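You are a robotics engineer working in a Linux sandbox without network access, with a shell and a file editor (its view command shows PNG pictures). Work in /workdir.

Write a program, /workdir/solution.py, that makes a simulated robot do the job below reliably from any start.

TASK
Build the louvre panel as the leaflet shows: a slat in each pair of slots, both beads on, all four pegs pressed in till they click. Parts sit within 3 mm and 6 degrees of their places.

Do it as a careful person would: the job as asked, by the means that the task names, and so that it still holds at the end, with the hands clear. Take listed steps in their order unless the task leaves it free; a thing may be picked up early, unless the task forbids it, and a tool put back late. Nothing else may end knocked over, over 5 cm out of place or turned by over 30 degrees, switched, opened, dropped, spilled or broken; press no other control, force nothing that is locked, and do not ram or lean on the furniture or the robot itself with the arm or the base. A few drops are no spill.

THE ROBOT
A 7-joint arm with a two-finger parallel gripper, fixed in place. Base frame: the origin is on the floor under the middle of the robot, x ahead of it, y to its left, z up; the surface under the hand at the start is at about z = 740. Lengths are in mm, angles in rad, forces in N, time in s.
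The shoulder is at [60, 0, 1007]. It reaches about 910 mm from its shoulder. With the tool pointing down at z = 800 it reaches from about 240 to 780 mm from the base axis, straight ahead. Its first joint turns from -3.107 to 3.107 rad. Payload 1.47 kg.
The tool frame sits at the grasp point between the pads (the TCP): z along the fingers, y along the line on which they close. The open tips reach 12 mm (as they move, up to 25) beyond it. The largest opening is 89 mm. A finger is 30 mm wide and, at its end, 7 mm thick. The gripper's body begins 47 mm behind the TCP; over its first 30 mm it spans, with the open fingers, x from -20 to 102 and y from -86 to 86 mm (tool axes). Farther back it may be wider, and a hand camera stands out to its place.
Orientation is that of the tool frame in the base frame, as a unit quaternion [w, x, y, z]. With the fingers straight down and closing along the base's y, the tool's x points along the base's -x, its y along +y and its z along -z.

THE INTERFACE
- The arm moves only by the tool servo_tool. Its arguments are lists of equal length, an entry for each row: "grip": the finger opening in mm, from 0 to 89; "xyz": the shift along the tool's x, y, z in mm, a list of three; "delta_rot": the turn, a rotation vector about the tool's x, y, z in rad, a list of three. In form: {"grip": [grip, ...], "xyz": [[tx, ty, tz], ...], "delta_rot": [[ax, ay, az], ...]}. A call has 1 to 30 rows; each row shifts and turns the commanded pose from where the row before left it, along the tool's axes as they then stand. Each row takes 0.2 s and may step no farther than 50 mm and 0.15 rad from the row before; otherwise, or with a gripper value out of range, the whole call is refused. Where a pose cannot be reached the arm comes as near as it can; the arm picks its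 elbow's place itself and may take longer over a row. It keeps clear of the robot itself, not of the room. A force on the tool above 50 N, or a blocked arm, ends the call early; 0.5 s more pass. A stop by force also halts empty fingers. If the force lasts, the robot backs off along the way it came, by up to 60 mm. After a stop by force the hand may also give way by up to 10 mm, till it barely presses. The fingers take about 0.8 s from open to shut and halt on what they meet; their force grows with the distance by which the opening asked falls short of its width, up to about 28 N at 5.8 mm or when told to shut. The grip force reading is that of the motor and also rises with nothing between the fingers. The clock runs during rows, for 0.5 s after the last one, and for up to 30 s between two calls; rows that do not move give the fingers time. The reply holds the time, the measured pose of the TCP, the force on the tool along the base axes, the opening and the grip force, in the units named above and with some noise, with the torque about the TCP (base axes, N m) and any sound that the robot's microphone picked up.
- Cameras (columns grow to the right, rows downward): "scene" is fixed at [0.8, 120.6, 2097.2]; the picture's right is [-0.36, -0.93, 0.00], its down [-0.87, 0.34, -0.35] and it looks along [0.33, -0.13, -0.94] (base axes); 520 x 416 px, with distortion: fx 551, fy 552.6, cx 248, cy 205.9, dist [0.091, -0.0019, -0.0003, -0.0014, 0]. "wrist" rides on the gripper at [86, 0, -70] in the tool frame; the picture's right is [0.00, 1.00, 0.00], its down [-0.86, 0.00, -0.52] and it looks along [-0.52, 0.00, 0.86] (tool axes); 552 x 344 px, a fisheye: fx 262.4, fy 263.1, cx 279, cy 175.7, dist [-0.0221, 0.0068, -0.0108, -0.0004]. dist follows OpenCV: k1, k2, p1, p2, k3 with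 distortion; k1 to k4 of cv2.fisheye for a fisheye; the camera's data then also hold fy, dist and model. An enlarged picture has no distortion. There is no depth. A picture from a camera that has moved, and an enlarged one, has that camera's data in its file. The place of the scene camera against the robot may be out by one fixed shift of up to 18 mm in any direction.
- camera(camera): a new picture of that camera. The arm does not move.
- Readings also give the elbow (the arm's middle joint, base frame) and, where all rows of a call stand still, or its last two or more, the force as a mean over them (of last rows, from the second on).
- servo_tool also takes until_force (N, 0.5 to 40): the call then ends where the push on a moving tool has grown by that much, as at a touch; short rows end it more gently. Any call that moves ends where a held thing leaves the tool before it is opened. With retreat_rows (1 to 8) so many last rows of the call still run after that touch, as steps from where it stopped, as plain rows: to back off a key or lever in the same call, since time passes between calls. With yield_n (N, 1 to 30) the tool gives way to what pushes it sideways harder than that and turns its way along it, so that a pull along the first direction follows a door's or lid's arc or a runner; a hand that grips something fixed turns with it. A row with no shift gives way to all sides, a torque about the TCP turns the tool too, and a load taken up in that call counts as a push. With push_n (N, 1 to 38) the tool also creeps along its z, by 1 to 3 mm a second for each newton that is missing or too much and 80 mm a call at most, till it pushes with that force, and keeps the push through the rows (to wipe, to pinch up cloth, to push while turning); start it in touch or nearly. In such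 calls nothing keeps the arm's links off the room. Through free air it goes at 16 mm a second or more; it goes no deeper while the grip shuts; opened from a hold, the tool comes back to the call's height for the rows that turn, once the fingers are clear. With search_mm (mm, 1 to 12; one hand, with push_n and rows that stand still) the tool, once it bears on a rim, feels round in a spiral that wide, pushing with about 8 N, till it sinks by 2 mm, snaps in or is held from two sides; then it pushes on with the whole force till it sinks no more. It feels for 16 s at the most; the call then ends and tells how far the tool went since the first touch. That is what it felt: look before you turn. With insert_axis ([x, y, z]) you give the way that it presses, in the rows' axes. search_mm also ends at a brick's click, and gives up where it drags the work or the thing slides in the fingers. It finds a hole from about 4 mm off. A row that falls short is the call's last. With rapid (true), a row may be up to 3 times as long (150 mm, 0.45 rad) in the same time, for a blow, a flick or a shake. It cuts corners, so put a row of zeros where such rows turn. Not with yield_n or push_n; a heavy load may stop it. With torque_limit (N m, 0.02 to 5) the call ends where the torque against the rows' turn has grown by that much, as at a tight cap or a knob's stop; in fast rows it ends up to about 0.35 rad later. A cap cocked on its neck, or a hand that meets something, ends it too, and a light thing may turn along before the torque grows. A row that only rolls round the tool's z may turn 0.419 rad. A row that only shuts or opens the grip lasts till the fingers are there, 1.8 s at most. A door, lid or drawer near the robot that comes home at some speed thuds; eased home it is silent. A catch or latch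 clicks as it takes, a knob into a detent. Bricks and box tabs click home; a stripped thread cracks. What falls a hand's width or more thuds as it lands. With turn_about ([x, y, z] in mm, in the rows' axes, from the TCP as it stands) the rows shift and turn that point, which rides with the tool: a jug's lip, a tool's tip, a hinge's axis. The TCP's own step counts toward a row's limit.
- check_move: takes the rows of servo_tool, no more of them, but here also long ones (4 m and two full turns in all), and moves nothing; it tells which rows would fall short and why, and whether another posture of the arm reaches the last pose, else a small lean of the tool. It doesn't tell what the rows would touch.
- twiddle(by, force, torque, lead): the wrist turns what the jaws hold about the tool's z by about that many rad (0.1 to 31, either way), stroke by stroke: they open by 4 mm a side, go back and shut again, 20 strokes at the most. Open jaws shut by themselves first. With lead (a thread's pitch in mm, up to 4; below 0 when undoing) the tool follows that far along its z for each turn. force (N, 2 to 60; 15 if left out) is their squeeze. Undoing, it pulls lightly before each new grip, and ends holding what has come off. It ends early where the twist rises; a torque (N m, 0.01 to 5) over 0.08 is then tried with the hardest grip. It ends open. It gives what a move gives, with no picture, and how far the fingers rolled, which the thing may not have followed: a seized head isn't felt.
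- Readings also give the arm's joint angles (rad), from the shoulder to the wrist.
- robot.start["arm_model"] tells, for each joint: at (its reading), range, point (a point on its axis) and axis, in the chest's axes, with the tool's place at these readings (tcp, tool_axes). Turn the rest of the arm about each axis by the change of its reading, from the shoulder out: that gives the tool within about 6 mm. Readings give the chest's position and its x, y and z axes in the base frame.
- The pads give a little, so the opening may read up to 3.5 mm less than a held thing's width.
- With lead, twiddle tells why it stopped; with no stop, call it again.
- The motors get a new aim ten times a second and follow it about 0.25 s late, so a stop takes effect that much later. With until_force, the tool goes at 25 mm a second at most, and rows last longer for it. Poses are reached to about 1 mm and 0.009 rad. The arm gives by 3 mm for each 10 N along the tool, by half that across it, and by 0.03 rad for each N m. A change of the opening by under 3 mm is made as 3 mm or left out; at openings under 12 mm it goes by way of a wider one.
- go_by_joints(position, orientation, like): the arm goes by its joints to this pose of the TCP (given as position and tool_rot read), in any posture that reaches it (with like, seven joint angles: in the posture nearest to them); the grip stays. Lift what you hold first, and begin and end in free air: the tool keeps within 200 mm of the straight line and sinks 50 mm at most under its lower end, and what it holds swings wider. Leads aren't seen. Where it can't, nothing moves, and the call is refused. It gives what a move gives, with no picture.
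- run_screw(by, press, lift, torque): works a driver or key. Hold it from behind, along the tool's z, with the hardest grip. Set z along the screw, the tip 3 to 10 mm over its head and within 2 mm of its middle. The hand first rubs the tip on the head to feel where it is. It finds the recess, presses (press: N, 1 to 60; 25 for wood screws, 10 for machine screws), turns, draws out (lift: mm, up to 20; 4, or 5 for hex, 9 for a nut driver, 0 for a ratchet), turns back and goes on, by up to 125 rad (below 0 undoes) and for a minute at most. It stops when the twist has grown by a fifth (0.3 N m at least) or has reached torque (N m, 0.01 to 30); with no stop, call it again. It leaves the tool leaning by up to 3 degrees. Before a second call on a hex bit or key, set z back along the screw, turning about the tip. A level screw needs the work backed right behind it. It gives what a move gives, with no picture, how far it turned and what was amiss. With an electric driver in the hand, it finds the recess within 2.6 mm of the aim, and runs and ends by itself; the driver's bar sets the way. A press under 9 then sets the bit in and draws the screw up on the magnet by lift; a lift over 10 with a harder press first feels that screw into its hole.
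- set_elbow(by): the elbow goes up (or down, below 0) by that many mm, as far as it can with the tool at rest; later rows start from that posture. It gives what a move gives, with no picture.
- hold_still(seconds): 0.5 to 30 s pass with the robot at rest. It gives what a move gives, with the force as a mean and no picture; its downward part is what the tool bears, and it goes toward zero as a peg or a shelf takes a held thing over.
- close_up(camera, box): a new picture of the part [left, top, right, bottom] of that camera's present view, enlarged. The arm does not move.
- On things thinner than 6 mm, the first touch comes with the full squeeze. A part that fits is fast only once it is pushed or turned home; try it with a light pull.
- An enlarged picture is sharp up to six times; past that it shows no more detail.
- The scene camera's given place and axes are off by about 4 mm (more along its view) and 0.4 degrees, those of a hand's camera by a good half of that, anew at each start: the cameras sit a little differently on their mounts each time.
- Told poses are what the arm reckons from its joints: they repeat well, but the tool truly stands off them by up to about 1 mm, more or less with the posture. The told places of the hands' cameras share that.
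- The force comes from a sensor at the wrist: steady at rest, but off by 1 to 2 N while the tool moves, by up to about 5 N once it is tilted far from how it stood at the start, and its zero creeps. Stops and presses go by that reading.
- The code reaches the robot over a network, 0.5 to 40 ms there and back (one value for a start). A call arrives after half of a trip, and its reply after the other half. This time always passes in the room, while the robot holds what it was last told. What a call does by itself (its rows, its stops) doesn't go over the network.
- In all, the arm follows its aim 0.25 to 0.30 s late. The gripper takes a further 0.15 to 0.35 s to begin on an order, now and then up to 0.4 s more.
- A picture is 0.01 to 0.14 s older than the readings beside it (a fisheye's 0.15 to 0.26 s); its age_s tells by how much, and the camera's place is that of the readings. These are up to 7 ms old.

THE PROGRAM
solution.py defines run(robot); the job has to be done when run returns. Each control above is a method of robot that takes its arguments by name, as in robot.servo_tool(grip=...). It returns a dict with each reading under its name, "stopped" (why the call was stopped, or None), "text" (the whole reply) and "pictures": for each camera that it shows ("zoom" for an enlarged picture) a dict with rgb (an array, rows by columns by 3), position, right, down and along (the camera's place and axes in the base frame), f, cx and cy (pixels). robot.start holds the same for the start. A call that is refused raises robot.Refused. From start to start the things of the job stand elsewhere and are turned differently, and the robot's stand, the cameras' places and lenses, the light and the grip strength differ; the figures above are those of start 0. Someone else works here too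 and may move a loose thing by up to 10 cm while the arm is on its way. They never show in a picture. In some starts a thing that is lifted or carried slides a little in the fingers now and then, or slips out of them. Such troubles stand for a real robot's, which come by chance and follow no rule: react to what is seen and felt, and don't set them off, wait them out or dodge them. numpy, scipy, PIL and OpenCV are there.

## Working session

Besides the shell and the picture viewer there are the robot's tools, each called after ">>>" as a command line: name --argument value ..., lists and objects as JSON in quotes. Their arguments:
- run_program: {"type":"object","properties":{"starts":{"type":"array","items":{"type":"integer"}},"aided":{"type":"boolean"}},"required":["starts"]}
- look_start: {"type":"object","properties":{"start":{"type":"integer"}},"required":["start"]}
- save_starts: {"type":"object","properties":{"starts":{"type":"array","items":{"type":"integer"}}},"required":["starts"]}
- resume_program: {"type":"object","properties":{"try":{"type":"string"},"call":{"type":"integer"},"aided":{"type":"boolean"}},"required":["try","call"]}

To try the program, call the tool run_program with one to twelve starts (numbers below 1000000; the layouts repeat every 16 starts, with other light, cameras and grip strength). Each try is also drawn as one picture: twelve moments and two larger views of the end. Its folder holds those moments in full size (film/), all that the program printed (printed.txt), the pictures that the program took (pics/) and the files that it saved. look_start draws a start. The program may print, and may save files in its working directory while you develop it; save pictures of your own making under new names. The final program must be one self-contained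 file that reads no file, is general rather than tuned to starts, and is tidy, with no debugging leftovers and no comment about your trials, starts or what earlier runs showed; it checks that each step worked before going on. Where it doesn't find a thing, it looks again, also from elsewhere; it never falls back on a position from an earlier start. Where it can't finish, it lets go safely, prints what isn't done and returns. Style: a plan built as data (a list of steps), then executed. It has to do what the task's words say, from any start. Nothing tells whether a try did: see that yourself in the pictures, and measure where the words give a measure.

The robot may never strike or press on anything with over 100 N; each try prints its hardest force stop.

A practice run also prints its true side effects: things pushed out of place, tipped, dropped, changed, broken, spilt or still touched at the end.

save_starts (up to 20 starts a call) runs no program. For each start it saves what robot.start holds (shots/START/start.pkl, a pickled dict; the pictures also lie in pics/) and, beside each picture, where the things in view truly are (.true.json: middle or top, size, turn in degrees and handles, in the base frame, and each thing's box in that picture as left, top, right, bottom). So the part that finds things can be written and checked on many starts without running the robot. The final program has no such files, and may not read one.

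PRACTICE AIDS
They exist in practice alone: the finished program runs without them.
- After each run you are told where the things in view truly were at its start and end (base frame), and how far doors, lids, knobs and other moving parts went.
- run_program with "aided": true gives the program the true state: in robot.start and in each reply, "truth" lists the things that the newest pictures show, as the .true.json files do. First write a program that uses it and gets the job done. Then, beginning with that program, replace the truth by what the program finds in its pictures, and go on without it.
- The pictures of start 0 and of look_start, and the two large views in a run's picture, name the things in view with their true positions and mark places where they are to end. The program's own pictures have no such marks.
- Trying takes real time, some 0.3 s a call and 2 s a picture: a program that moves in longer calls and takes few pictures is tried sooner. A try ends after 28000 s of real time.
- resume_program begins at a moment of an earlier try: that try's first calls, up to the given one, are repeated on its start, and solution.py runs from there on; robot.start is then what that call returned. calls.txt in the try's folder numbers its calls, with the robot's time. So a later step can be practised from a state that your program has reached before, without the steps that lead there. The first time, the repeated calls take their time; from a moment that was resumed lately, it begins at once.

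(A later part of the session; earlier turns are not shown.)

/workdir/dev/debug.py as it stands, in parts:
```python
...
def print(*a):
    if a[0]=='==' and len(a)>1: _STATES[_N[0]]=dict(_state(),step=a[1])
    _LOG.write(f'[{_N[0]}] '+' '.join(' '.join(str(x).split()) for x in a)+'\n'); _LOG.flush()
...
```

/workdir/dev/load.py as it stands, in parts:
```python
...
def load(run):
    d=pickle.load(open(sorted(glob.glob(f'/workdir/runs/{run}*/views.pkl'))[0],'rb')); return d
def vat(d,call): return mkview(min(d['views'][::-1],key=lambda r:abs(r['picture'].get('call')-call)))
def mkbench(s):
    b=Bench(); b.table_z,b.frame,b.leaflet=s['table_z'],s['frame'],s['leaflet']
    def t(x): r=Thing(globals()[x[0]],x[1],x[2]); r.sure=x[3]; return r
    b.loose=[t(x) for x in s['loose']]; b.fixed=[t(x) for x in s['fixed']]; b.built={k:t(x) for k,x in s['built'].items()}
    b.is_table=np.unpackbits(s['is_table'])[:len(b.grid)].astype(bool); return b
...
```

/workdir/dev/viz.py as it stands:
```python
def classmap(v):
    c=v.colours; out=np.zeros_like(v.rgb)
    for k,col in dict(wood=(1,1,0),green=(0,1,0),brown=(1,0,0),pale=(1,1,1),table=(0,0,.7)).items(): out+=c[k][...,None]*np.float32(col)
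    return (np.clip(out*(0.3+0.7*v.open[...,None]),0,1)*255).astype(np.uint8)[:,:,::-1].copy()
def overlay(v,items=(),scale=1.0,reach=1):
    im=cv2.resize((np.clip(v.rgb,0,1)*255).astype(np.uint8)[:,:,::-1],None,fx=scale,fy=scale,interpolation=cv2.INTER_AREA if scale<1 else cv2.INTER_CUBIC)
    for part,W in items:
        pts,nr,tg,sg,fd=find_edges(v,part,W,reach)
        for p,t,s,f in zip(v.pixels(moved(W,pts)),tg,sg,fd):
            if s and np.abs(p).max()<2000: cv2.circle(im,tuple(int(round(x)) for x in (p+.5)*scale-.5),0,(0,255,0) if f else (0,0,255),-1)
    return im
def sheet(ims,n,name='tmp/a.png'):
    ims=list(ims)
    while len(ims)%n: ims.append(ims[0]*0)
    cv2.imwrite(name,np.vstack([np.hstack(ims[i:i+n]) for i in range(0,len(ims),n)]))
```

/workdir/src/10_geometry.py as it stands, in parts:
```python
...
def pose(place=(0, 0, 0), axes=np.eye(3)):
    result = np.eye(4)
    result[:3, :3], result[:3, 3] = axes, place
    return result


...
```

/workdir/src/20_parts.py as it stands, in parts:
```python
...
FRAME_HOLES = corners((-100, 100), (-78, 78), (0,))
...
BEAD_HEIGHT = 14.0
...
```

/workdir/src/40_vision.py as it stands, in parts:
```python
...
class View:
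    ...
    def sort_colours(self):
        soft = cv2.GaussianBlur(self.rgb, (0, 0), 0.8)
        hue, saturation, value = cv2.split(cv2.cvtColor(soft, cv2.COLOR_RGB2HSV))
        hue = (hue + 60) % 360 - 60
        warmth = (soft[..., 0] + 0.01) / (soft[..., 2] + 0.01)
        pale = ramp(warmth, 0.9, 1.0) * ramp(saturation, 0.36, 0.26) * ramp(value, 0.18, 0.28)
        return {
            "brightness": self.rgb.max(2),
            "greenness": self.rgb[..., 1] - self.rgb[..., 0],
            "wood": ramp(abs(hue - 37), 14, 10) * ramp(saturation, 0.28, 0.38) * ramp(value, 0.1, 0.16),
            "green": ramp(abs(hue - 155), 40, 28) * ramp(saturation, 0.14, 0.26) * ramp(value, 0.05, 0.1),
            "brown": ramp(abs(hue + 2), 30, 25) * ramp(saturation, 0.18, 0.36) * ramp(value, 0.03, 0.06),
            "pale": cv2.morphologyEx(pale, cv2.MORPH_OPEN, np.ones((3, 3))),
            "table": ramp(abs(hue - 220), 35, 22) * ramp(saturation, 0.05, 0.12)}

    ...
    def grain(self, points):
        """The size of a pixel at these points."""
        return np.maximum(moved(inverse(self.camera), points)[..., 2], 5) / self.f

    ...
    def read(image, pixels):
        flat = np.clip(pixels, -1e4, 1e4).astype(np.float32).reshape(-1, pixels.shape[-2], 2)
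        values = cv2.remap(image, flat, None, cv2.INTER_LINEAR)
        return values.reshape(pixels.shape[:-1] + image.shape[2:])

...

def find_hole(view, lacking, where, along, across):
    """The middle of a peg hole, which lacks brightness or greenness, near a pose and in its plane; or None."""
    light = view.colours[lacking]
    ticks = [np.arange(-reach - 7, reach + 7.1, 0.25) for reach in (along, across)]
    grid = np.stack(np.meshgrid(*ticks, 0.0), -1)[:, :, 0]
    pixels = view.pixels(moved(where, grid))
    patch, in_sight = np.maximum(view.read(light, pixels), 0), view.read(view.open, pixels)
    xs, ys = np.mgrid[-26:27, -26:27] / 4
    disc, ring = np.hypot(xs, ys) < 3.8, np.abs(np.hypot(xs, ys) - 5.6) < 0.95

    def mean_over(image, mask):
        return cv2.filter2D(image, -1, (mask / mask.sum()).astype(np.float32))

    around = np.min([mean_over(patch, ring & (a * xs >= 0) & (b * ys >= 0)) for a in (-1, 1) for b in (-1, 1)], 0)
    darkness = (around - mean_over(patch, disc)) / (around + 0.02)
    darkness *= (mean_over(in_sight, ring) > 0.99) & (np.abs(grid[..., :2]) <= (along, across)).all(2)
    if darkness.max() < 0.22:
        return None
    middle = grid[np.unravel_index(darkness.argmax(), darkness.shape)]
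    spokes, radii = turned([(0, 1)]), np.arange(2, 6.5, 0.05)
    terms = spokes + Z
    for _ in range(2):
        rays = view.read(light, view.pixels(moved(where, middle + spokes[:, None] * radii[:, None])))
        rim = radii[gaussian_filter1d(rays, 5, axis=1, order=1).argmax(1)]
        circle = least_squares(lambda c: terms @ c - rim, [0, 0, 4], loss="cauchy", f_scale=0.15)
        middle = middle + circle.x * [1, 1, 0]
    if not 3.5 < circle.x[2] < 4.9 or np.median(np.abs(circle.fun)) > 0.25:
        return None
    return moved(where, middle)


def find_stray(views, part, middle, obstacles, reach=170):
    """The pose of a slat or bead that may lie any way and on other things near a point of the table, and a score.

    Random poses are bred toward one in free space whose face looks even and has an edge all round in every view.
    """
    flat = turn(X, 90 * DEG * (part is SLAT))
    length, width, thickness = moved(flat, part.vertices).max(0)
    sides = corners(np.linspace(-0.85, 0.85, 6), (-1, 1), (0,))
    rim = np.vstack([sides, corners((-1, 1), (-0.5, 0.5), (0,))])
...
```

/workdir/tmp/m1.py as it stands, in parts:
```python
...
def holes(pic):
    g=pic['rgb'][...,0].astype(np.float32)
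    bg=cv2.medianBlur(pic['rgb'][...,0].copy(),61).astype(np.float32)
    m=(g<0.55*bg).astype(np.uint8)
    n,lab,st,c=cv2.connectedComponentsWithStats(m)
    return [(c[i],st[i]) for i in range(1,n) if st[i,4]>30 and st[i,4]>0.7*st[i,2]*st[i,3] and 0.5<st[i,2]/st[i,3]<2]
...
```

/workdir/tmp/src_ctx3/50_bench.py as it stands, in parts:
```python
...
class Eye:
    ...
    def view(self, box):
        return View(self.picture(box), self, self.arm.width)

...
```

```bash
cd /workdir && cat dev/load.py dev/show.py dev/ed.py dev/lg.sh dev/sum.sh dev/ev.sh build.sh; cat dev/debug.py
```

```text
import glob,pickle,sys,time
for f in sorted(glob.glob('/workdir/src/*.py')): exec(open(f).read())
exec(open('/workdir/dev/viz.py').read())
np.set_printoptions(precision=2,suppress=True,linewidth=200)
PARTS={p.name:p for p in (SLAT,BEAD,PEG,BLOCK,FRAME)}
class _E: pass
def mkview(rec):
    e=_E(); e.mount,e.correction,e.balance=rec['mount'],rec['correction'],rec['balance']
    p=dict(rec['picture']); p['rgb']=cv2.imdecode(p['rgb'],1)
    v=View(p,e,rec['opening']); v.rec=rec; v.call=p.get('call'); v.truth=p.get('truth'); return v
def load(run):
    d=pickle.load(open(sorted(glob.glob(f'/workdir/runs/{run}*/views.pkl'))[0],'rb')); return d
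def vat(d,call): return mkview(min(d['views'][::-1],key=lambda r:abs(r['picture'].get('call')-call)))
def mkbench(s):
    b=Bench(); b.table_z,b.frame,b.leaflet=s['table_z'],s['frame'],s['leaflet']
    def t(x): r=Thing(globals()[x[0]],x[1],x[2]); r.sure=x[3]; return r
    b.loose=[t(x) for x in s['loose']]; b.fixed=[t(x) for x in s['fixed']]; b.built={k:t(x) for k,x in s['built'].items()}
    b.is_table=np.unpackbits(s['is_table'])[:len(b.grid)].astype(bool); return b
def mkworker(s,start):
    st=pickle.load(open(f'/workdir/shots/{start%16}/start.pkl','rb'))
    class R: pass
    r=R(); r.start=st; r.camera=lambda **k: st
    w=Worker(r); w.bench=mkbench(s); w.eye.mount,w.eye.correction=s['eye'][:2]; return w
# usage: show.py run scale cols call...
exec(open('/workdir/dev/load.py').read())
d=load(sys.argv[1]); ims=[]
for c in sys.argv[4:]:
    cm=c.endswith('c'); v=vat(d,int(c.rstrip('c')))
    if cm: ims.append(cv2.resize(classmap(v),None,fx=float(sys.argv[2]),fy=float(sys.argv[2]))); continue
    im=overlay(v,[(PARTS[f[1]],f[6]) for f in v.rec['fits']],scale=float(sys.argv[2])); cv2.putText(im,c,(3,14),0,.5,(0,255,255)); ims.append(im)
sheet(ims,int(sys.argv[3]))
def sub(f,a,b):
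    s=open(f).read(); assert a in s,(f,a); open(f,'w').write(s.replace(a,b))
def cut(f,a,b,new):
    s=open(f).read(); i=s.index(a); j=s.index(b,i+1) if b else len(s); open(f,'w').write(s[:i]+new+s[j:])
G,P,A,V,B,W,S='src/10_geometry.py src/20_parts.py src/30_arm.py src/40_vision.py src/50_bench.py src/60_worker.py src/70_steps.py'.split()
#!/bin/bash
# lg.sh run [from] [to] : condensed log
f=$(LC_ALL=C ls /workdir/runs/$1*/log.txt | head -1)
awk -v a=${2:-0} -v b=${3:-99999} '{n=substr($1,2)+0} (substr($0,1,1)!="[")||(n>=a&&n<=b)' $f | if [ -n "$ALL" ]; then cat; else grep -v -e '\. servo' -e '\. go_by' -e ' stock ' -e 'measure find_again'; fi | grep -v '\. hold_' | sed "s/{'stops so far[^}]*}//" | cut -c1-${W:-200} | head -${N:-70}
#!/bin/bash
for r in /workdir/runs/$1*; do echo "$(basename $r): $(grep -e == -e "Not done" -e "is built" $r/log.txt | tail -1)"; grep -e Trouble -e Error -e thud -e 'passed its limit' $r/log.txt | grep -v "check failed" | cut -c1-${W:-130} | head -${N:-7} | sed 's/^/    /'; done
#!/bin/bash
for r in /workdir/runs/$1*; do echo "$(basename $r)"; grep -e Trouble -e Error -e DROP -e drag -e 'stray found' -e '==' $r/log.txt | grep -v "check failed" | sed -E 's/stray found (.{4}).*/found \1/; s/Trouble:? /!/; s/== fit //' | cut -c1-70 | head -${N:-45} | tr '\n' ';'; echo; done
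#!/bin/bash
# ./build.sh [dev files...]  -> solution.py   (without dev files, lines marked #dev are left out)
cd /workdir
if [ $# -gt 0 ]; then cat src/*.py "$@" > solution.py; else cat src/*.py | grep -v '#dev$' > solution.py; fi
python3 dev/lint.py

# ---- dev only
import pickle, traceback, time, os
np.set_printoptions(precision=2, suppress=True, linewidth=200)
_LOG=open('log.txt','w'); _VIEWS=[]; _N=[0]; _TRUTH=[None]
_STATES={}
def _state():
    w=_W[0]; b=w.bench; nm={id(v):k for k,v in globals().items() if isinstance(v,Part)}
    t=lambda x:(nm[id(x.part)],x.where,x.grade,x.sure)
    return dict(eye=(w.eye.mount,w.eye.correction,w.eye.balance,w.eye.count),aim=w.arm.aim,opening=w.arm.opening,table_z=b.table_z,frame=b.frame,leaflet=b.leaflet,
      loose=[t(x) for x in b.loose],fixed=[t(x) for x in b.fixed],built={k:t(x) for k,x in b.built.items()},is_table=np.packbits(b.is_table))
def print(*a):
    if a[0]=='==' and len(a)>1: _STATES[_N[0]]=dict(_state(),step=a[1])
    _LOG.write(f'[{_N[0]}] '+' '.join(' '.join(str(x).split()) for x in a)+'\n'); _LOG.flush()
class _Spy:
    def __init__(s,robot): s._r=robot; s.start=robot.start; s.Refused=robot.Refused
    def __getattr__(s,name):
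        def call(**kw):
            try: r=getattr(s._r,name)(**kw)
            except s.Refused as e: print('  REFUSED',name,e); raise
            _N[0]+=1
            extra={k:v for k,v in r.items() if k not in('text','time_s','position','tool_rot','wrist_force','moment','width','gripper_force','joint angles','elbow',"joints allow a turn about the tool's z of",'chest position','chest axes','truth','pictures','stopped')}
            if name=='close_up': _TRUTH[0]=r.get('truth'); r['pictures']['zoom']['call']=_N[0]; r['pictures']['zoom']['truth']=r.get('truth')
            elif name not in('hold_still','camera') or set(extra)-{'mean force','stops so far'}: print('  .',name[:5],'t',r.get('time_s'),r.get('position'),'F',r.get('wrist_force'),'w',r.get('width'),'touch' if 'until_force' in kw else '',(r['stopped'] or '').replace('the force on the tool changed by as much as was asked','TOUCHED').split('; the commanded')[0][:200],{k:v for k,v in extra.items() if not k.startswith(('stopped in','mean force','stops so far'))} or '')
            return r
        return call
_vinit=View.__init__
def _vi(s,picture,eye,opening):
    _vinit(s,picture,eye,opening); s.call=picture.get('call'); s.rec=dict(picture=dict(picture,rgb=cv2.imencode('.jpg',picture['rgb'],[cv2.IMWRITE_JPEG_QUALITY,97,cv2.IMWRITE_JPEG_SAMPLING_FACTOR,cv2.IMWRITE_JPEG_SAMPLING_FACTOR_444])[1]),mount=eye.mount,correction=eye.correction,balance=eye.balance,opening=opening,fits=[]); _VIEWS.append(s.rec)
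View.__init__=_vi
_measure=measure
def measure(view,part,guess,axes,slack,*a):
    t=_measure(view,part,guess,axes,slack,*a); who=traceback.extract_stack()[-2].name
    view.rec['fits'].append((who,part.name,guess,axes,slack,a,t.where,t.grade))
    if who not in('<listcomp>','take_stock','<genexpr>'):
        d=axes.T@(t.where[:3,3]-guess[:3,3]); rv=axes.T@Rotation.from_matrix(t.where[:3,:3]@guess[:3,:3].T).as_rotvec()/DEG
        tr=[x for x in (view.rec['picture'].get('truth') or []) if x['name'].endswith(part.name)]
        mid=moved(t.where,Z*13*(part is PEG)); e=''
        if tr: x=min(tr,key=lambda x:np.linalg.norm(mid-x['centre'])); e='true-fit %s tilt %s'%((axes.T@(x['centre']-mid)).round(1),x['tilt'])
        print(' measure',who,part.name,'grade %.2f'%t.grade,d,rv,e)
    return t
_stock=Bench.take_stock
def _ts(s,view,*a):
    t0=time.time(); seen=_stock(s,view,*a)
    print(' stock',view.call,'%.1fs'%(time.time()-t0),[f'{t.part.name}{"" if t.sure else "?"} {t.place.round().astype(int)} {t.grade:.2f}' for t in seen]); return seen
Bench.take_stock=_ts
_ff=Bench.follow_frame
def _ff2(s,view,*a):
    old=s.frame; r=_ff(s,view,*a); d=step_between(old,s.frame)
    print(' follow',d[:2],'%.2f'%(d[5]/DEG),[(i,(moved(inverse(s.frame),h)-FRAME_HOLES[i])[:2].round(1).tolist()) for i,h in r.items()]); return r
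Bench.follow_frame=_ff2
_W=[]; _winit=Worker.__init__
def _wi(s,robot): _winit(s,robot); _W.append(s)
Worker.__init__=_wi
_run=run
def run(robot):
    try: _run(_Spy(robot))
    except Exception: _LOG.write(traceback.format_exc())
    finally:
        b=_W[0].bench; print('frame',b.frame is not None and (b.frame[:3,3],heading(b.frame[:,0])/DEG),'cpu',time.process_time())
        pickle.dump(dict(views=_VIEWS,frame=b.frame,leaflet=b.leaflet,states=_STATES),open('views.pkl','wb')); _LOG.close()
```

```bash
cd /workdir && ls runs | tail -30; python3 dev/show.py 036_start_1043 0.8 3 309 312 315 2>&1 | tail -3 || true
```

```text
028_start45
029_start32
029_start33
029_start34
029_start35
029_start36
029_start37
029_start38
029_start39
029_start40
029_start41
029_start42
029_start46
035_start40
036_start1036
036_start1038
036_start1043
036_start1047
036_start1055
036_start1056
036_start1063
036_start1076
036_start37
036_start41
037_start1055
038_start1055
039_start1055
040_start1055
041_start1055
042_start1055
    d=load(sys.argv[1]); ims=[]
  File "<string>", line 12, in load
IndexError: list index out of range
```

```bash
cd /workdir && python3 dev/show.py 036_start1043 0.9 3 309 312 315 2>&1 | tail -3; cp tmp/a.png tmp/b.png; python3 dev/show.py 036_start1047 0.9 3 286 289 292; python3 -c "
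import cv2,numpy as np
a=cv2.imread('tmp/a.png');b=cv2.imread('tmp/b.png');print(a.shape,b.shape);cv2.imwrite('tmp/a.png',np.vstack([b,a]))"; ./dev/lg.sh 036_start1043 300 330;  ./dev/lg.sh 036_start1047 280 296
```

```text
(497, 1491, 3) (497, 1491, 3)
[300] bead at [ 1.94 -2.74 7.2 ] [-3.36 -0.63 0.4 ]
[301] bead at [ 2.04 -2.98 -0.2 ] [-0.82 0.12 3.4 ]
[302] bead at [ 0.73 1.15 -0.29] [ 2.05 -3.52 1.1 ]
[309] follow [-0.58 -1.65] -0.03 [(0, [-0.1, -0.0]), (2, [0.1, -0.0])]
[312] follow [ 1.2 -2.3] -1.28 [(0, [0.0, 0.1]), (2, [0.4, 4.7]), (3, [-3.9, -3.6])]
[315] follow [-1.96 2.03] 1.37 [(0, [-0.2, -0.1]), (2, [0.1, 0.0])]
[315] Trouble check failed
[315] == fit bead 2
[324] stray found 0.976045473000406 [[ -0.1 1. -0.02 401.45] [ -1. -0.1 0. -16.43] [ -0. 0.02 1. 781.47] [ 0. 0. 0. 1. ]]
[286] follow [-0.25 1.72] -0.10 [(0, [0.3, -0.3]), (1, [-0.1, 0.3]), (3, [-0.0, -0.1])]
[289] follow [ 0.5 -0.56] 0.09 [(0, [-0.0, -0.1]), (3, [0.1, 0.0])]
[292] follow [0.13 0.38] -0.19 [(1, [-0.3, 0.2]), (2, [0.3, -0.3])]
[292] Trouble check failed
[292] == fit bead 1
```

View /workdir/tmp/a.png

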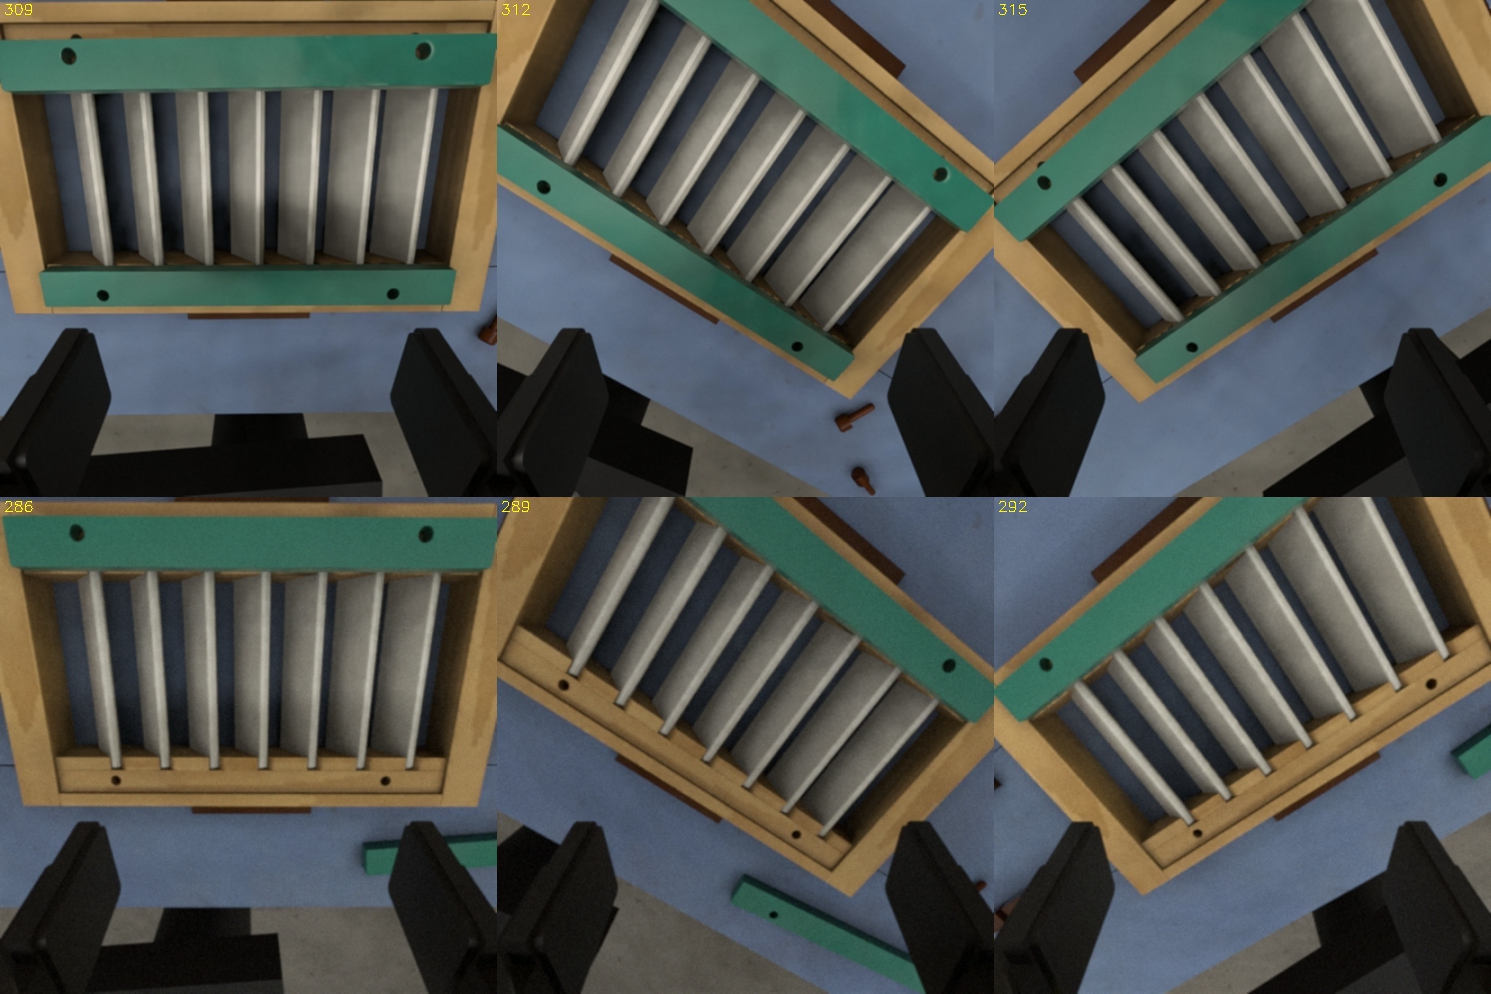

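```bash
cd /workdir && ALL=1 N=120 ./dev/lg.sh 036_start1043 280 365
```

```text
[280] follow [1.51 1.3 ] -0.32 [(0, [-0.1, -0.4]), (1, [0.1, 0.1]), (2, [-0.0, 0.1]), (3, [-0.0, 0.0])]
[280] == fit bead 2
[281] . go_by t 423.0 [541.5, -517.6, 933.1] F [0.9, -0.4, -0.2] w 88.5   
[283] stock 283 1.5s ['block? [ 433 -405 754] 0.78', 'bead [ 557 -531 746] 0.98']
[284] . servo t 426.1 [542.7, -516.7, 933.2] F [0.4, -0.4, -0.1] w 55.5   
[285] . go_by t 429.3 [531.8, -534.4, 819.9] F [0.3, -0.3, -0.2] w 55.5   
[287] measure find_again bead grade 1.00 [-0.12 -0.33 0. ] [ 0. 0. -0.08] true-fit [ 0.3 -0.7 0.6] tilt 0
[288] . servo t 432.9 [532.0, -534.7, 815.0] F [0.5, -0.3, 0.1] w 35.5   
[289] . servo t 435.9 [531.9, -534.5, 769.3] F [0.7, -0.4, 0.0] w 35.5 touch  
[291] measure find_again bead grade 0.95 [ 0.16 -0.39 0. ] [0. 0. 0.01] true-fit [ 0.2 -0.3 0.6] tilt 0
[292] . servo t 438.4 [531.9, -534.5, 769.7] F [0.5, -0.1, 0.0] w 26.0   
[293] . servo t 440.8 [531.7, -534.4, 820.2] F [0.4, -0.4, -1.1] w 26.0   
[294] . servo t 441.8 [531.9, -534.2, 839.5] F [0.6, -0.3, -0.3] w 26.0   
[295] . go_by t 444.8 [402.7, -42.3, 834.4] F [0.5, -0.1, -0.7] w 26.0   
[297] measure check_hold bead grade 0.97 [-0. -0.11 -0.33] [-0. 0.01 0.38] true-fit [ 0.2 0.2 -0.4] tilt 0
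[298] . servo t 447.1 [403.3, -46.2, 826.0] F [0.9, -0.4, -0.4] w 26.0   
[299] . servo t 449.6 [403.5, -46.1, 812.4] F [0.2, -0.4, 1.5] w 26.0 touch  
[299] bead at [-4.7 -3.22 6.84] [-0.38 -0.24 1.5 ]
[300] . servo t 451.1 [403.6, -39.3, 812.9] F [0.3, -3.4, 0.4] w 26.0 touch  
[300] bead at [ 1.94 -2.74 7.2 ] [-3.36 -0.63 0.4 ]
[301] . servo t 452.9 [403.8, -40.4, 804.3] F [-0.2, -0.8, 3.4] w 26.0 touch  
[301] bead at [ 2.04 -2.98 -0.2 ] [-0.82 0.12 3.4 ]
[302] . servo t 454.5 [399.4, -41.3, 804.2] F [3.7, 1.7, 1.1] w 26.0 touch  
[302] bead at [ 0.73 1.15 -0.29] [ 2.05 -3.52 1.1 ]
[303] . servo t 455.9 [397.5, -42.2, 803.5] F [0.8, -0.2, 1.2] w 36.0   
[304] . servo t 457.2 [397.1, -42.1, 809.1] F [0.7, -0.3, 0.3] w 36.0   
[305] . servo t 459.0 [397.1, -42.0, 853.3] F [0.5, -0.4, 0.0] w 36.0   
[306] . servo t 460.6 [397.2, -42.0, 853.2] F [0.4, -0.4, 0.0] w 88.8   
[307] . go_by t 463.0 [428.6, -20.2, 937.6] F [0.5, -0.3, 0.0] w 88.8   
[309] follow [-0.58 -1.65] -0.03 [(0, [-0.1, -0.0]), (2, [0.1, -0.0])]
[310] . go_by t 465.9 [433.4, -47.6, 937.4] F [0.7, -0.4, 0.1] w 88.8   
[312] follow [ 1.2 -2.3] -1.28 [(0, [0.0, 0.1]), (2, [0.4, 4.7]), (3, [-3.9, -3.6])]
[313] . go_by t 469.8 [436.6, 7.3, 937.5] F [0.6, -0.6, 0.1] w 88.8   
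[315] follow [-1.96 2.03] 1.37 [(0, [-0.2, -0.1]), (2, [0.1, 0.0])]
[315] Trouble check failed
[315] == fit bead 2
[316] . go_by t 474.9 [398.3, 11.6, 945.3] F [1.0, -0.1, 0.0] w 88.8   
[319] . go_by t 478.9 [430.7, -18.0, 945.3] F [0.5, -0.4, 0.2] w 88.8   
[322] . go_by t 482.9 [396.0, -44.5, 945.5] F [0.7, -0.4, -0.2] w 88.8   
[324] stock 318 0.7s ['bead? [400 -46 746] 0.54', 'peg [ 331 -218 746] 0.92']
[324] stock 321 0.7s ['bead [384 -30 746] 0.82', 'peg [ 331 -218 746] 0.89']
[324] stock 324 0.6s ['slat? [371 -48 763] 0.39', 'bead? [408 12 746] 0.52']
[324] stray found 0.976045473000406 [[ -0.1 1. -0.02 401.45] [ -1. -0.1 0. -16.43] [ -0. 0.02 1. 781.47] [ 0. 0. 0. 1. ]]
[325] . servo t 491.7 [395.8, -44.5, 945.3] F [0.7, -0.4, -0.1] w 64.0   
[326] . go_by t 496.1 [406.0, 43.4, 855.1] F [0.9, -0.6, 0.0] w 64.0   
[327] . servo t 497.7 [405.9, 43.6, 850.3] F [0.7, -0.3, 0.1] w 44.0   
[328] . servo t 500.7 [406.8, 43.5, 805.9] F [0.7, -0.4, 0.3] w 44.0 touch  
[329] . servo t 502.4 [406.9, 43.4, 806.0] F [0.9, -0.4, 0.2] w 26.0   
[330] . servo t 504.8 [405.9, 43.5, 856.1] F [0.7, -0.1, -1.0] w 26.0   
[331] . go_by t 506.8 [651.0, -15.7, 839.9] F [0.9, -0.5, -0.3] w 26.0   
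[332] . servo t 507.8 [651.3, -15.3, 821.0] F [0.8, -0.4, -0.2] w 26.0   
[333] . servo t 513.3 [651.2, -15.0, 771.0] F [0.7, -0.5, 1.4] w 26.0 touch  
[334] . servo t 514.5 [651.0, -15.0, 771.1] F [0.9, -0.5, 0.0] w 36.0   
[335] . servo t 515.9 [651.2, -14.9, 777.2] F [0.9, -0.4, 0.1] w 36.0   
[336] . servo t 517.6 [650.8, -15.0, 821.5] F [1.2, -0.5, 0.2] w 36.0   
[337] . servo t 519.2 [650.8, -15.0, 821.4] F [1.1, -0.5, 0.3] w 88.8   
[338] . go_by t 521.7 [624.8, -72.4, 933.4] F [0.8, -0.4, 0.0] w 88.8   
[340] stock 340 1.0s ['slat? [584 -60 763] 0.28', 'bead [645 -74 746] 0.94']
[341] . servo t 524.7 [624.9, -72.2, 933.4] F [0.8, -0.4, 0.1] w 56.0   
[342] . go_by t 527.2 [643.0, -99.3, 819.8] F [0.7, -0.5, 0.1] w 56.0   
[344] measure find_again bead grade 1.00 [ 0.02 -0.39 0. ] [ 0. 0. -0.2] true-fit [ 0.6 -0.1 0.6] tilt 0
[345] . servo t 530.5 [642.8, -99.9, 815.7] F [1.1, -0.7, 0.2] w 36.0   
[346] . servo t 533.5 [643.1, -100.0, 770.6] F [0.4, -0.2, 2.7] w 35.5 touch  
[348] measure find_again bead grade 0.00 [0. 0. 0.] [0. 0. 0.] true-fit [ 34.6 -49.1 0.6] tilt 0
[348] Trouble: the bead is no longer where it was
[349] . servo t 536.0 [642.8, -100.0, 776.2] F [1.2, -0.4, 0.2] w 36.0   
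[350] . servo t 537.8 [642.7, -100.0, 820.3] F [1.1, -0.3, 0.2] w 36.0   
[351] . servo t 539.6 [642.8, -100.1, 820.4] F [1.1, -0.3, 0.2] w 88.8   
[352] . go_by t 542.0 [426.6, -18.8, 937.0] F [1.2, -0.6, 0.3] w 88.8   
[354] follow [0. 0.] 0.00 []
[355] . go_by t 544.9 [433.2, -46.6, 937.2] F [0.9, -0.5, -0.1] w 88.8   
[357] follow [-1.63 -6.57] -1.02 [(3, [-0.0, -0.0])]
[358] . go_by t 548.8 [432.3, 10.8, 937.2] F [0.8, -0.6, -0.2] w 88.8   
[360] follow [ 1.47 -3.98] 0.70 [(1, [0.0, -0.0])]
[360] Trouble check failed
[360] == fit bead 2
[361] . go_by t 553.8 [643.7, -46.1, 944.9] F [0.7, -0.6, 0.0] w 88.8   
[364] . go_by t 557.8 [674.4, -78.3, 945.3] F [1.1, -0.5, -0.2] w 88.8   
```

```bash
cd /workdir && cat > tmp/t.py <<'E'
exec(open('/workdir/dev/load.py').read())
d=load('036_start1043')
last=None
for r in d['views']:
    c=r['picture'].get('call')
    if 255<c<370 and c!=last:
        last=c
        print(c,[(x['name'],x['centre'],x.get('turn'),x['tilt']) for x in r['picture']['truth'] if 'bead' in x['name'] or 'frame' in x['name']])
E
python3 tmp/t.py; ls runs/036_start1043; ALL=1 N=120 ./dev/lg.sh 036_start1043 262 280; python3 dev/show.py 036_start1043 0.9 3 280 297 309
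```

```text
258 [('louvre bead', [557.0, -532.0, 747.0], None, 0), ('louvre bead', [403.0, -340.0, 747.0], None, 0), ('bead peg', [271.0, -276.0, 746.0], None, 81), ('bead peg', [334.0, -221.0, 746.0], None, 81), ('bead peg', [404.0, -285.0, 746.0], None, 81), ('bead peg', [296.0, -456.0, 746.0], None, 81), ('louvre frame', [475.0, -23.0, 759.0], None, 0)]
262 [('louvre bead', [557.0, -532.0, 747.0], None, 0), ('louvre bead', [403.0, -340.0, 747.0], None, 0), ('bead peg', [271.0, -276.0, 746.0], None, 81), ('bead peg', [334.0, -221.0, 746.0], None, 81), ('bead peg', [404.0, -285.0, 746.0], None, 81), ('bead peg', [296.0, -456.0, 746.0], None, 81), ('louvre frame', [475.0, -23.0, 759.0], None, 0)]
268 [('louvre bead', [557.0, -532.0, 747.0], None, 0), ('louvre bead', [546.0, -29.0, 812.0], None, 0), ('bead peg', [271.0, -276.0, 746.0], None, 81), ('bead peg', [334.0, -221.0, 746.0], None, 81), ('bead peg', [404.0, -285.0, 746.0], None, 81), ('bead peg', [296.0, -456.0, 746.0], None, 81), ('louvre frame', [475.0, -23.0, 759.0], None, 0)]
280 [('louvre bead', [557.0, -532.0, 747.0], None, 0), ('louvre bead', [550.0, -31.0, 782.0], None, 0), ('bead peg', [271.0, -276.0, 746.0], None, 81), ('bead peg', [334.0, -221.0, 746.0], None, 81), ('bead peg', [404.0, -285.0, 746.0], None, 81), ('bead peg', [296.0, -456.0, 746.0], None, 81), ('louvre frame', [476.0, -24.0, 759.0], None, 0)]
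283 [('louvre bead', [557.0, -532.0, 747.0], None, 0), ('louvre bead', [550.0, -31.0, 782.0], None, 0), ('bead peg', [271.0, -276.0, 746.0], None, 81), ('bead peg', [334.0, -221.0, 746.0], None, 81), ('bead peg', [404.0, -285.0, 746.0], None, 81), ('bead peg', [296.0, -456.0, 746.0], None, 81)]
287 [('louvre bead', [557.0, -532.0, 747.0], None, 0), ('louvre bead', [550.0, -31.0, 782.0], None, 0), ('bead peg', [271.0, -276.0, 746.0], None, 81), ('bead peg', [334.0, -221.0, 746.0], None, 81), ('bead peg', [404.0, -285.0, 746.0], None, 81), ('bead peg', [296.0, -456.0, 746.0], None, 81)]
291 [('louvre bead', [557.0, -532.0, 747.0], None, 0), ('louvre bead', [550.0, -31.0, 782.0], None, 0), ('bead peg', [271.0, -276.0, 746.0], None, 81), ('bead peg', [334.0, -221.0, 746.0], None, 81), ('bead peg', [404.0, -285.0, 746.0], None, 81), ('bead peg', [296.0, -456.0, 746.0], None, 81)]
297 [('louvre bead', [405.0, -18.0, 812.0], None, 0), ('louvre bead', [550.0, -31.0, 782.0], None, 0), ('bead peg', [271.0, -276.0, 746.0], None, 81), ('bead peg', [334.0, -221.0, 746.0], None, 81), ('bead peg', [404.0, -285.0, 746.0], None, 81), ('bead peg', [296.0, -456.0, 746.0], None, 81), ('louvre frame', [476.0, -24.0, 759.0], None, 0)]
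309 [('louvre bead', [402.0, -17.0, 782.0], None, 0), ('louvre bead', [539.0, -29.0, 782.0], None, 0), ('bead peg', [271.0, -276.0, 746.0], None, 81), ('bead peg', [334.0, -221.0, 746.0], None, 81), ('bead peg', [404.0, -285.0, 746.0], None, 81), ('bead peg', [296.0, -456.0, 746.0], None, 81), ('louvre frame', [475.0, -23.0, 759.0], None, 0)]
312 [('louvre bead', [402.0, -17.0, 782.0], None, 0), ('louvre bead', [539.0, -29.0, 782.0], None, 0), ('bead peg', [271.0, -276.0, 746.0], None, 81), ('bead peg', [334.0, -221.0, 746.0], None, 81), ('bead peg', [404.0, -285.0, 746.0], None, 81), ('bead peg', [296.0, -456.0, 746.0], None, 81), ('louvre frame', [475.0, -23.0, 759.0], None, 0)]
315 [('louvre bead', [402.0, -17.0, 782.0], None, 0), ('louvre bead', [539.0, -29.0, 782.0], None, 0), ('bead peg', [271.0, -276.0, 746.0], None, 81), ('bead peg', [334.0, -221.0, 746.0], None, 81), ('bead peg', [404.0, -285.0, 746.0], None, 81), ('bead peg', [296.0, -456.0, 746.0], None, 81), ('louvre frame', [475.0, -23.0, 759.0], None, 0)]
318 [('louvre bead', [402.0, -17.0, 782.0], None, 0), ('louvre bead', [539.0, -29.0, 782.0], None, 0), ('bead peg', [271.0, -276.0, 746.0], None, 81), ('bead peg', [334.0, -221.0, 746.0], None, 81), ('bead peg', [404.0, -285.0, 746.0], None, 81), ('bead peg', [296.0, -456.0, 746.0], None, 81), ('louvre frame', [475.0, -23.0, 759.0], None, 0)]
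321 [('louvre bead', [402.0, -17.0, 782.0], None, 0), ('louvre bead', [539.0, -29.0, 782.0], None, 0), ('bead peg', [271.0, -276.0, 746.0], None, 81), ('bead peg', [334.0, -221.0, 746.0], None, 81), ('bead peg', [404.0, -285.0, 746.0], None, 81), ('bead peg', [296.0, -456.0, 746.0], None, 81), ('louvre frame', [475.0, -23.0, 759.0], None, 0)]
324 [('louvre bead', [402.0, -17.0, 782.0], None, 0), ('louvre bead', [539.0, -29.0, 782.0], None, 0), ('bead peg', [271.0, -276.0, 746.0], None, 81), ('bead peg', [334.0, -221.0, 746.0], None, 81), ('bead peg', [404.0, -285.0, 746.0], None, 81), ('bead peg', [296.0, -456.0, 746.0], None, 81), ('louvre frame', [475.0, -23.0, 759.0], None, 0)]
340 [('louvre bead', [646.0, -75.0, 747.0], None, 0), ('louvre bead', [539.0, -29.0, 782.0], None, 0), ('bead peg', [271.0, -276.0, 746.0], None, 81), ('bead peg', [334.0, -221.0, 746.0], None, 81), ('bead peg', [404.0, -285.0, 746.0], None, 81), ('bead peg', [296.0, -456.0, 746.0], None, 81), ('louvre frame', [475.0, -23.0, 759.0], None, 0)]
344 [('louvre bead', [646.0, -75.0, 747.0], None, 0), ('louvre bead', [539.0, -29.0, 782.0], None, 0), ('bead peg', [271.0, -276.0, 746.0], None, 81), ('bead peg', [334.0, -221.0, 746.0], None, 81), ('bead peg', [404.0, -285.0, 746.0], None, 81), ('bead peg', [296.0, -456.0, 746.0], None, 81), ('louvre frame', [475.0, -23.0, 759.0], None, 0)]
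348 [('louvre bead', [680.0, -124.0, 747.0], None, 0), ('louvre bead', [539.0, -29.0, 782.0], None, 0), ('bead peg', [271.0, -276.0, 746.0], None, 81), ('bead peg', [334.0, -221.0, 746.0], None, 81), ('bead peg', [404.0, -285.0, 746.0], None, 81), ('bead peg', [296.0, -456.0, 746.0], None, 81), ('louvre frame', [475.0, -23.0, 759.0], None, 0)]
354 [('louvre bead', [680.0, -124.0, 747.0], None, 0), ('louvre bead', [539.0, -29.0, 782.0], None, 0), ('bead peg', [271.0, -276.0, 746.0], None, 81), ('bead peg', [334.0, -221.0, 746.0], None, 81), ('bead peg', [404.0, -285.0, 746.0], None, 81), ('bead peg', [296.0, -456.0, 746.0], None, 81), ('louvre frame', [475.0, -23.0, 759.0], None, 0)]
357 [('louvre bead', [680.0, -124.0, 747.0], None, 0), ('louvre bead', [539.0, -29.0, 782.0], None, 0), ('bead peg', [271.0, -276.0, 746.0], None, 81), ('bead peg', [334.0, -221.0, 746.0], None, 81), ('bead peg', [404.0, -285.0, 746.0], None, 81), ('bead peg', [296.0, -456.0, 746.0], None, 81), ('louvre frame', [475.0, -23.0, 759.0], None, 0)]
360 [('louvre bead', [680.0, -124.0, 747.0], None, 0), ('louvre bead', [539.0, -29.0, 782.0], None, 0), ('bead peg', [271.0, -276.0, 746.0], None, 81), ('bead peg', [334.0, -221.0, 746.0], None, 81), ('bead peg', [404.0, -285.0, 746.0], None, 81), ('bead peg', [296.0, -456.0, 746.0], None, 81), ('louvre frame', [475.0, -23.0, 759.0], None, 0)]
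363 [('louvre bead', [680.0, -124.0, 747.0], None, 0), ('louvre bead', [539.0, -29.0, 782.0], None, 0), ('bead peg', [271.0, -276.0, 746.0], None, 81), ('bead peg', [334.0, -221.0, 746.0], None, 81), ('bead peg', [404.0, -285.0, 746.0], None, 81), ('bead peg', [296.0, -456.0, 746.0], None, 81), ('louvre frame', [475.0, -23.0, 759.0], None, 0)]
366 [('louvre bead', [680.0, -124.0, 747.0], None, 0), ('louvre bead', [539.0, -29.0, 782.0], None, 0), ('bead peg', [271.0, -276.0, 746.0], None, 81), ('bead peg', [334.0, -221.0, 746.0], None, 81), ('bead peg', [404.0, -285.0, 746.0], None, 81), ('bead peg', [296.0, -456.0, 746.0], None, 81), ('louvre frame', [475.0, -23.0, 759.0], None, 0)]
369 [('louvre bead', [680.0, -124.0, 747.0], None, 0), ('louvre bead', [539.0, -29.0, 782.0], None, 0), ('bead peg', [271.0, -276.0, 746.0], None, 81), ('bead peg', [334.0, -221.0, 746.0], None, 81), ('bead peg', [404.0, -285.0, 746.0], None, 81), ('bead peg', [296.0, -456.0, 746.0], None, 81), ('louvre frame', [475.0, -23.0, 759.0], None, 0)]
calls.txt
film
film.png
log.txt
pics
printed.txt
solution.py
views.pkl
[262] measure find_again bead grade 0.99 [ 0.2 -0.12 0. ] [ 0. 0. -0.02] true-fit [-0.4 -0.5 0.6] tilt 0
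[263] . servo t 392.9 [378.2, -337.6, 769.8] F [0.0, 0.5, 0.9] w 26.0   
[264] . servo t 395.3 [378.6, -338.1, 819.9] F [0.3, -0.3, -0.3] w 26.0   
[265] . servo t 396.4 [378.1, -337.3, 840.5] F [0.3, -0.4, -0.5] w 26.0   
[266] . go_by t 401.5 [548.4, -4.3, 835.1] F [0.3, -0.3, -0.4] w 26.0   
[268] measure check_hold bead grade 0.97 [-0.18 -0.11 -0.03] [-0. 0.05 0.34] true-fit [ 0.7 0.2 -0.4] tilt 0
[269] . servo t 403.8 [547.9, -0.4, 826.3] F [0.4, -0.1, -0.2] w 26.0   
[270] . servo t 406.2 [547.8, -0.2, 812.7] F [0.3, -0.1, -0.6] w 26.0 touch  
[270] bead at [-5.01 -2.83 6.79] [ 0.07 0.31 -0.6 ]
[271] . servo t 407.8 [547.2, -6.4, 813.4] F [0.7, 2.6, 0.7] w 26.0 touch  
[271] bead at [ 1.02 -2.98 7.29] [-2.65 0.46 0.7 ]
[272] . servo t 409.6 [547.3, -6.5, 804.8] F [0.5, 1.3, 1.7] w 26.0 touch  
[272] bead at [ 2.36 -2.85 -0.03] [-1.34 0.38 1.7 ]
[273] . servo t 411.1 [552.4, -6.2, 804.6] F [-3.8, -0.9, 4.1] w 26.0 touch  
[273] bead at [ 1.54 2.07 -0.29] [ 1.24 -3.7 4.1 ]
[274] . servo t 412.7 [552.2, -6.4, 804.5] F [0.2, -0.1, 0.1] w 36.0   
[275] . servo t 414.1 [553.8, -4.6, 810.3] F [0.6, -0.2, -0.1] w 36.0   
[276] . servo t 415.9 [553.2, -4.7, 854.8] F [0.3, -0.4, 0.3] w 36.0   
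[277] . servo t 417.2 [553.2, -4.6, 854.9] F [0.5, -0.3, 0.2] w 88.5   
[278] . go_by t 419.8 [427.7, -18.7, 936.9] F [0.5, -0.2, 0.1] w 88.5   
[280] follow [1.51 1.3 ] -0.32 [(0, [-0.1, -0.4]), (1, [0.1, 0.1]), (2, [-0.0, 0.1]), (3, [-0.0, 0.0])]
[280] == fit bead 2
```

View /workdir/tmp/a.png

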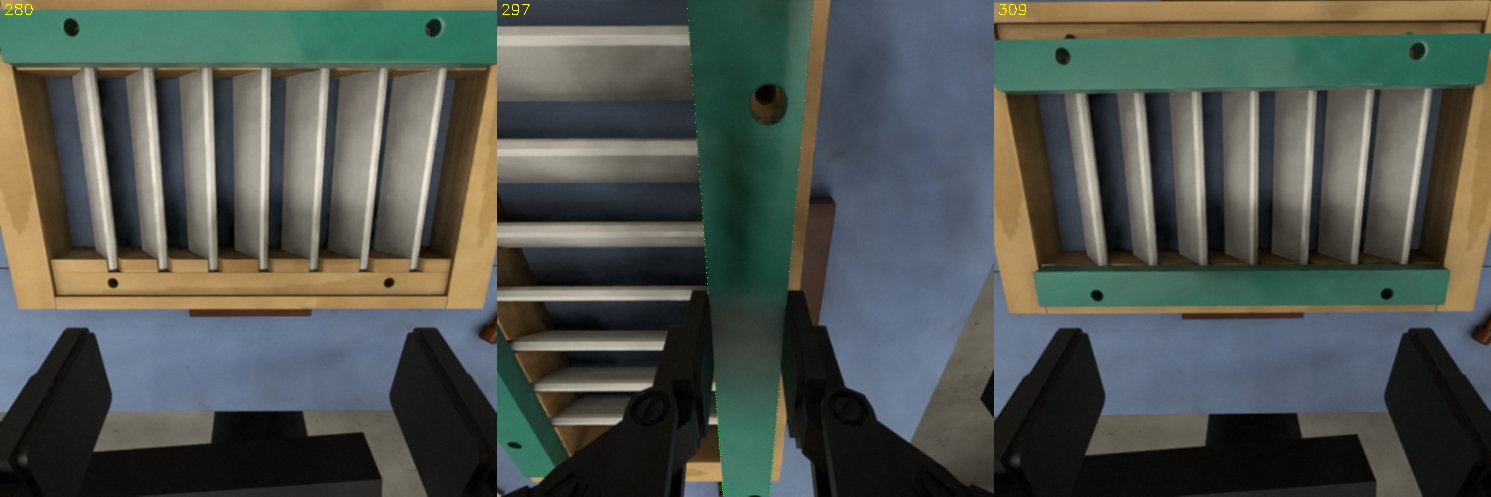

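```bash
cd /workdir && N=50 W=170 ./dev/lg.sh 036_start1047 292 400; cat > tmp/holes.py <<'E'
exec(open('/workdir/dev/load.py').read())
import re,os
src=open('/workdir/src/40_vision.py').read()
i=src.index('def find_hole'); j=src.index('def find_stray')
f=src[i:j].replace('def find_hole','def fh').replace("if darkness.max() < 0.22:\n        return None","pass").replace("    if not 3.5 < circle.x[2]","    return darkness.max(),circle.x[2],np.median(np.abs(circle.fun)),middle[:2],view.grain(where[:3,3])\n    if not 3.5 < circle.x[2]")
exec(f)
from multiprocessing import Pool
def one(r):
    name=os.path.basename(r); d=load(name); out=[]
    calls=[int(m.group(1)) for m in re.finditer(r'\[(\d+)\] follow',open(r+'/log.txt').read())]
    st=sorted(d['states'])
    for c in calls:
        s=d['states'][max(k for k in st if k<c)]; b=mkbench(s)
        if 'slat' in s['step']: continue
        if 'bead' in s['step']: b.built['bead',int(s['step'][-1])-1]=None
        v=vat(d,c)
        for index,place in enumerate(FRAME_HOLES):
            if ('peg',index) in b.built or s['step']==f'fit peg {index+1}' and c-max(k for k in st if k<c)>12: continue
            p=place+Z*BEAD_HEIGHT*(("bead", int(place[1] < 0)) in b.built)
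            out.append((name,c,index,p[2]>0)+fh(v,"greenness" if p[2] else "brightness",b.frame@pose(p),6,6))
    return out
with Pool(8) as p: res=sum(p.map(one,sorted(glob.glob('/workdir/runs/029*')+glob.glob('/workdir/runs/036*'))),[])
pickle.dump(res,open('/workdir/tmp/holes.pkl','wb'))
print(len(res))
for g in (False,True):
    a=np.array([x[4:7] for x in res if x[3]==g and not(x[0][-4:] in('1043','1047') and x[1]>300)])
    print(g,len(a)); print(np.percentile(a,[0,1,5,50,95,99,100],axis=0).T)
for x in res:
    if (x[4]<.25 or not 3.55<x[5]<4.85 or x[6]>.22) and not(x[0][-4:] in('1043','1047') and x[1]>300) and x[4]>0: print(x[0],x[1:4],np.array(x[4:7]),x[7],'%.2f'%x[8])
E
nproc; time python3 tmp/holes.py
```

```text
[292] follow [0.13 0.38] -0.19 [(1, [-0.3, 0.2]), (2, [0.3, -0.3])]
[292] Trouble check failed
[292] == fit bead 1
[301] stray found 0.9722572509457755 [[ -0.09 1. 0.02 546.19] [ -1. -0.09 -0. -131. ] [ -0. -0.02 1. 782.05] [ 0. 0. 0. 1. ]]
[331] measure check_hold bead grade 0.94 [-0.09 -0.22 0.68] [-0.01 0.33 -0.15] true-fit [ 0.3 -0.4 -0.2] tilt 0
[333] bead at [-4.63 -2.52 7.5 ] [0.34 0.63 0.1 ]
[334] bead at [ 1.66 -3.25 7.6 ] [-2.74 0.35 0.4 ]
[335] bead at [ 2.21 -2.77 -0.51] [-0.33 0.27 0.4 ]
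[336] bead at [ 1.63 0.05 -0.6 ] [ 1.29 -6.41 3.8 ]
[343] follow [ 0.71 -0.27] -0.00 [(0, [0.0, -0.3]), (1, [0.1, 0.2]), (3, [-0.0, -0.0])]
[346] follow [ 0. -0.07] 0.04 [(0, [-0.1, -0.1]), (3, [0.1, 0.0])]
[349] follow [-0.06 -0.05] -0.15 [(1, [-0.1, 0.1]), (2, [0.1, -0.1])]
[349] Trouble check failed
[349] == fit bead 1
[358] stray found 0.9773941635840527 [[ -0.09 0.99 0.07 545.83] [ -1. -0.09 -0.01 -132.02] [ -0. -0.07 1. 782.14] [ 0. 0. 0. 1. ]]
[388] measure check_hold bead grade 0.96 [-0.04 -0.21 0.46] [-0.01 0.14 -0.12] true-fit [ 0.7 0.1 -0.1] tilt 0
[390] bead at [-5.02 -2.89 6.74] [0.56 0.45 0.1 ]
[391] bead at [ 1.75 -3.12 7.07] [-1.92 0.12 0.3 ]
[392] bead at [ 2.03 -2.86 -0.46] [-0.63 0.24 1.6 ]
[393] bead at [ 1.33 0.21 -0.54] [ 1.09 -6.23 4.3 ]
[400] follow [0.55 0.14] -0.01 [(1, [-0.1, -0.0]), (3, [0.1, -0.0])]
2
658
False 66
[[0.57 0.58 0.59 0.71 0.78 0.81 0.81]
 [3.36 3.38 3.47 3.82 3.96 3.97 3.97]
 [0.03 0.03 0.04 0.06 0.1  0.1  0.1 ]]
True 452
[[0.   0.   0.   0.71 0.78 0.8  0.82]
 [2.   2.   3.69 4.19 4.34 4.49 5.32]
 [0.   0.   0.04 0.09 0.2  0.66 1.09]]
036_start1038 (284, 0, np.False_) [0.59 3.54 0.08] [0.11 0.37] 0.67
036_start1038 (284, 2, np.False_) [0.63 3.49 0.08] [ 0.27 -0.12] 0.67
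036_start1038 (287, 2, np.False_) [0.61 3.36 0.09] [0.55 0.47] 0.70
036_start1038 (290, 0, np.False_) [0.58 3.39 0.09] [0.38 0.51] 0.70
036_start1038 (341, 0, np.False_) [0.58 3.52 0.07] [0.63 0.98] 0.67
036_start1038 (341, 2, np.False_) [0.64 3.5  0.1 ] [0.73 0.53] 0.67
036_start1038 (376, 0, np.True_) [0.57 3.93 0.27] [-0.8  -1.43] 0.63
036_start1047 (286, 0, np.False_) [0.57 3.53 0.08] [-0.15  1.59] 0.67
036_start1047 (286, 2, np.False_) [0.61 3.47 0.07] [0.02 0.99] 0.67
036_start1047 (289, 2, np.False_) [0.61 3.49 0.1 ] [0.27 0.61] 0.70
036_start1047 (292, 0, np.False_) [0.58 3.42 0.1 ] [0.24 1.51] 0.70
036_start1056 (279, 0, np.False_) [0.62 3.54 0.06] [1.03 1.74] 0.66
036_start1056 (279, 2, np.False_) [0.63 3.53 0.06] [1.14 0.59] 0.66
036_start1056 (310, 0, np.True_) [0.6  3.68 0.28] [ 0.43 -0.46] 0.63
036_start1056 (461, 2, np.True_) [0.62 3.42 0.18] [-0.13 -1.  ] 0.63
real	0m8.705s
user	0m15.908s
sys	0m0.961s
```

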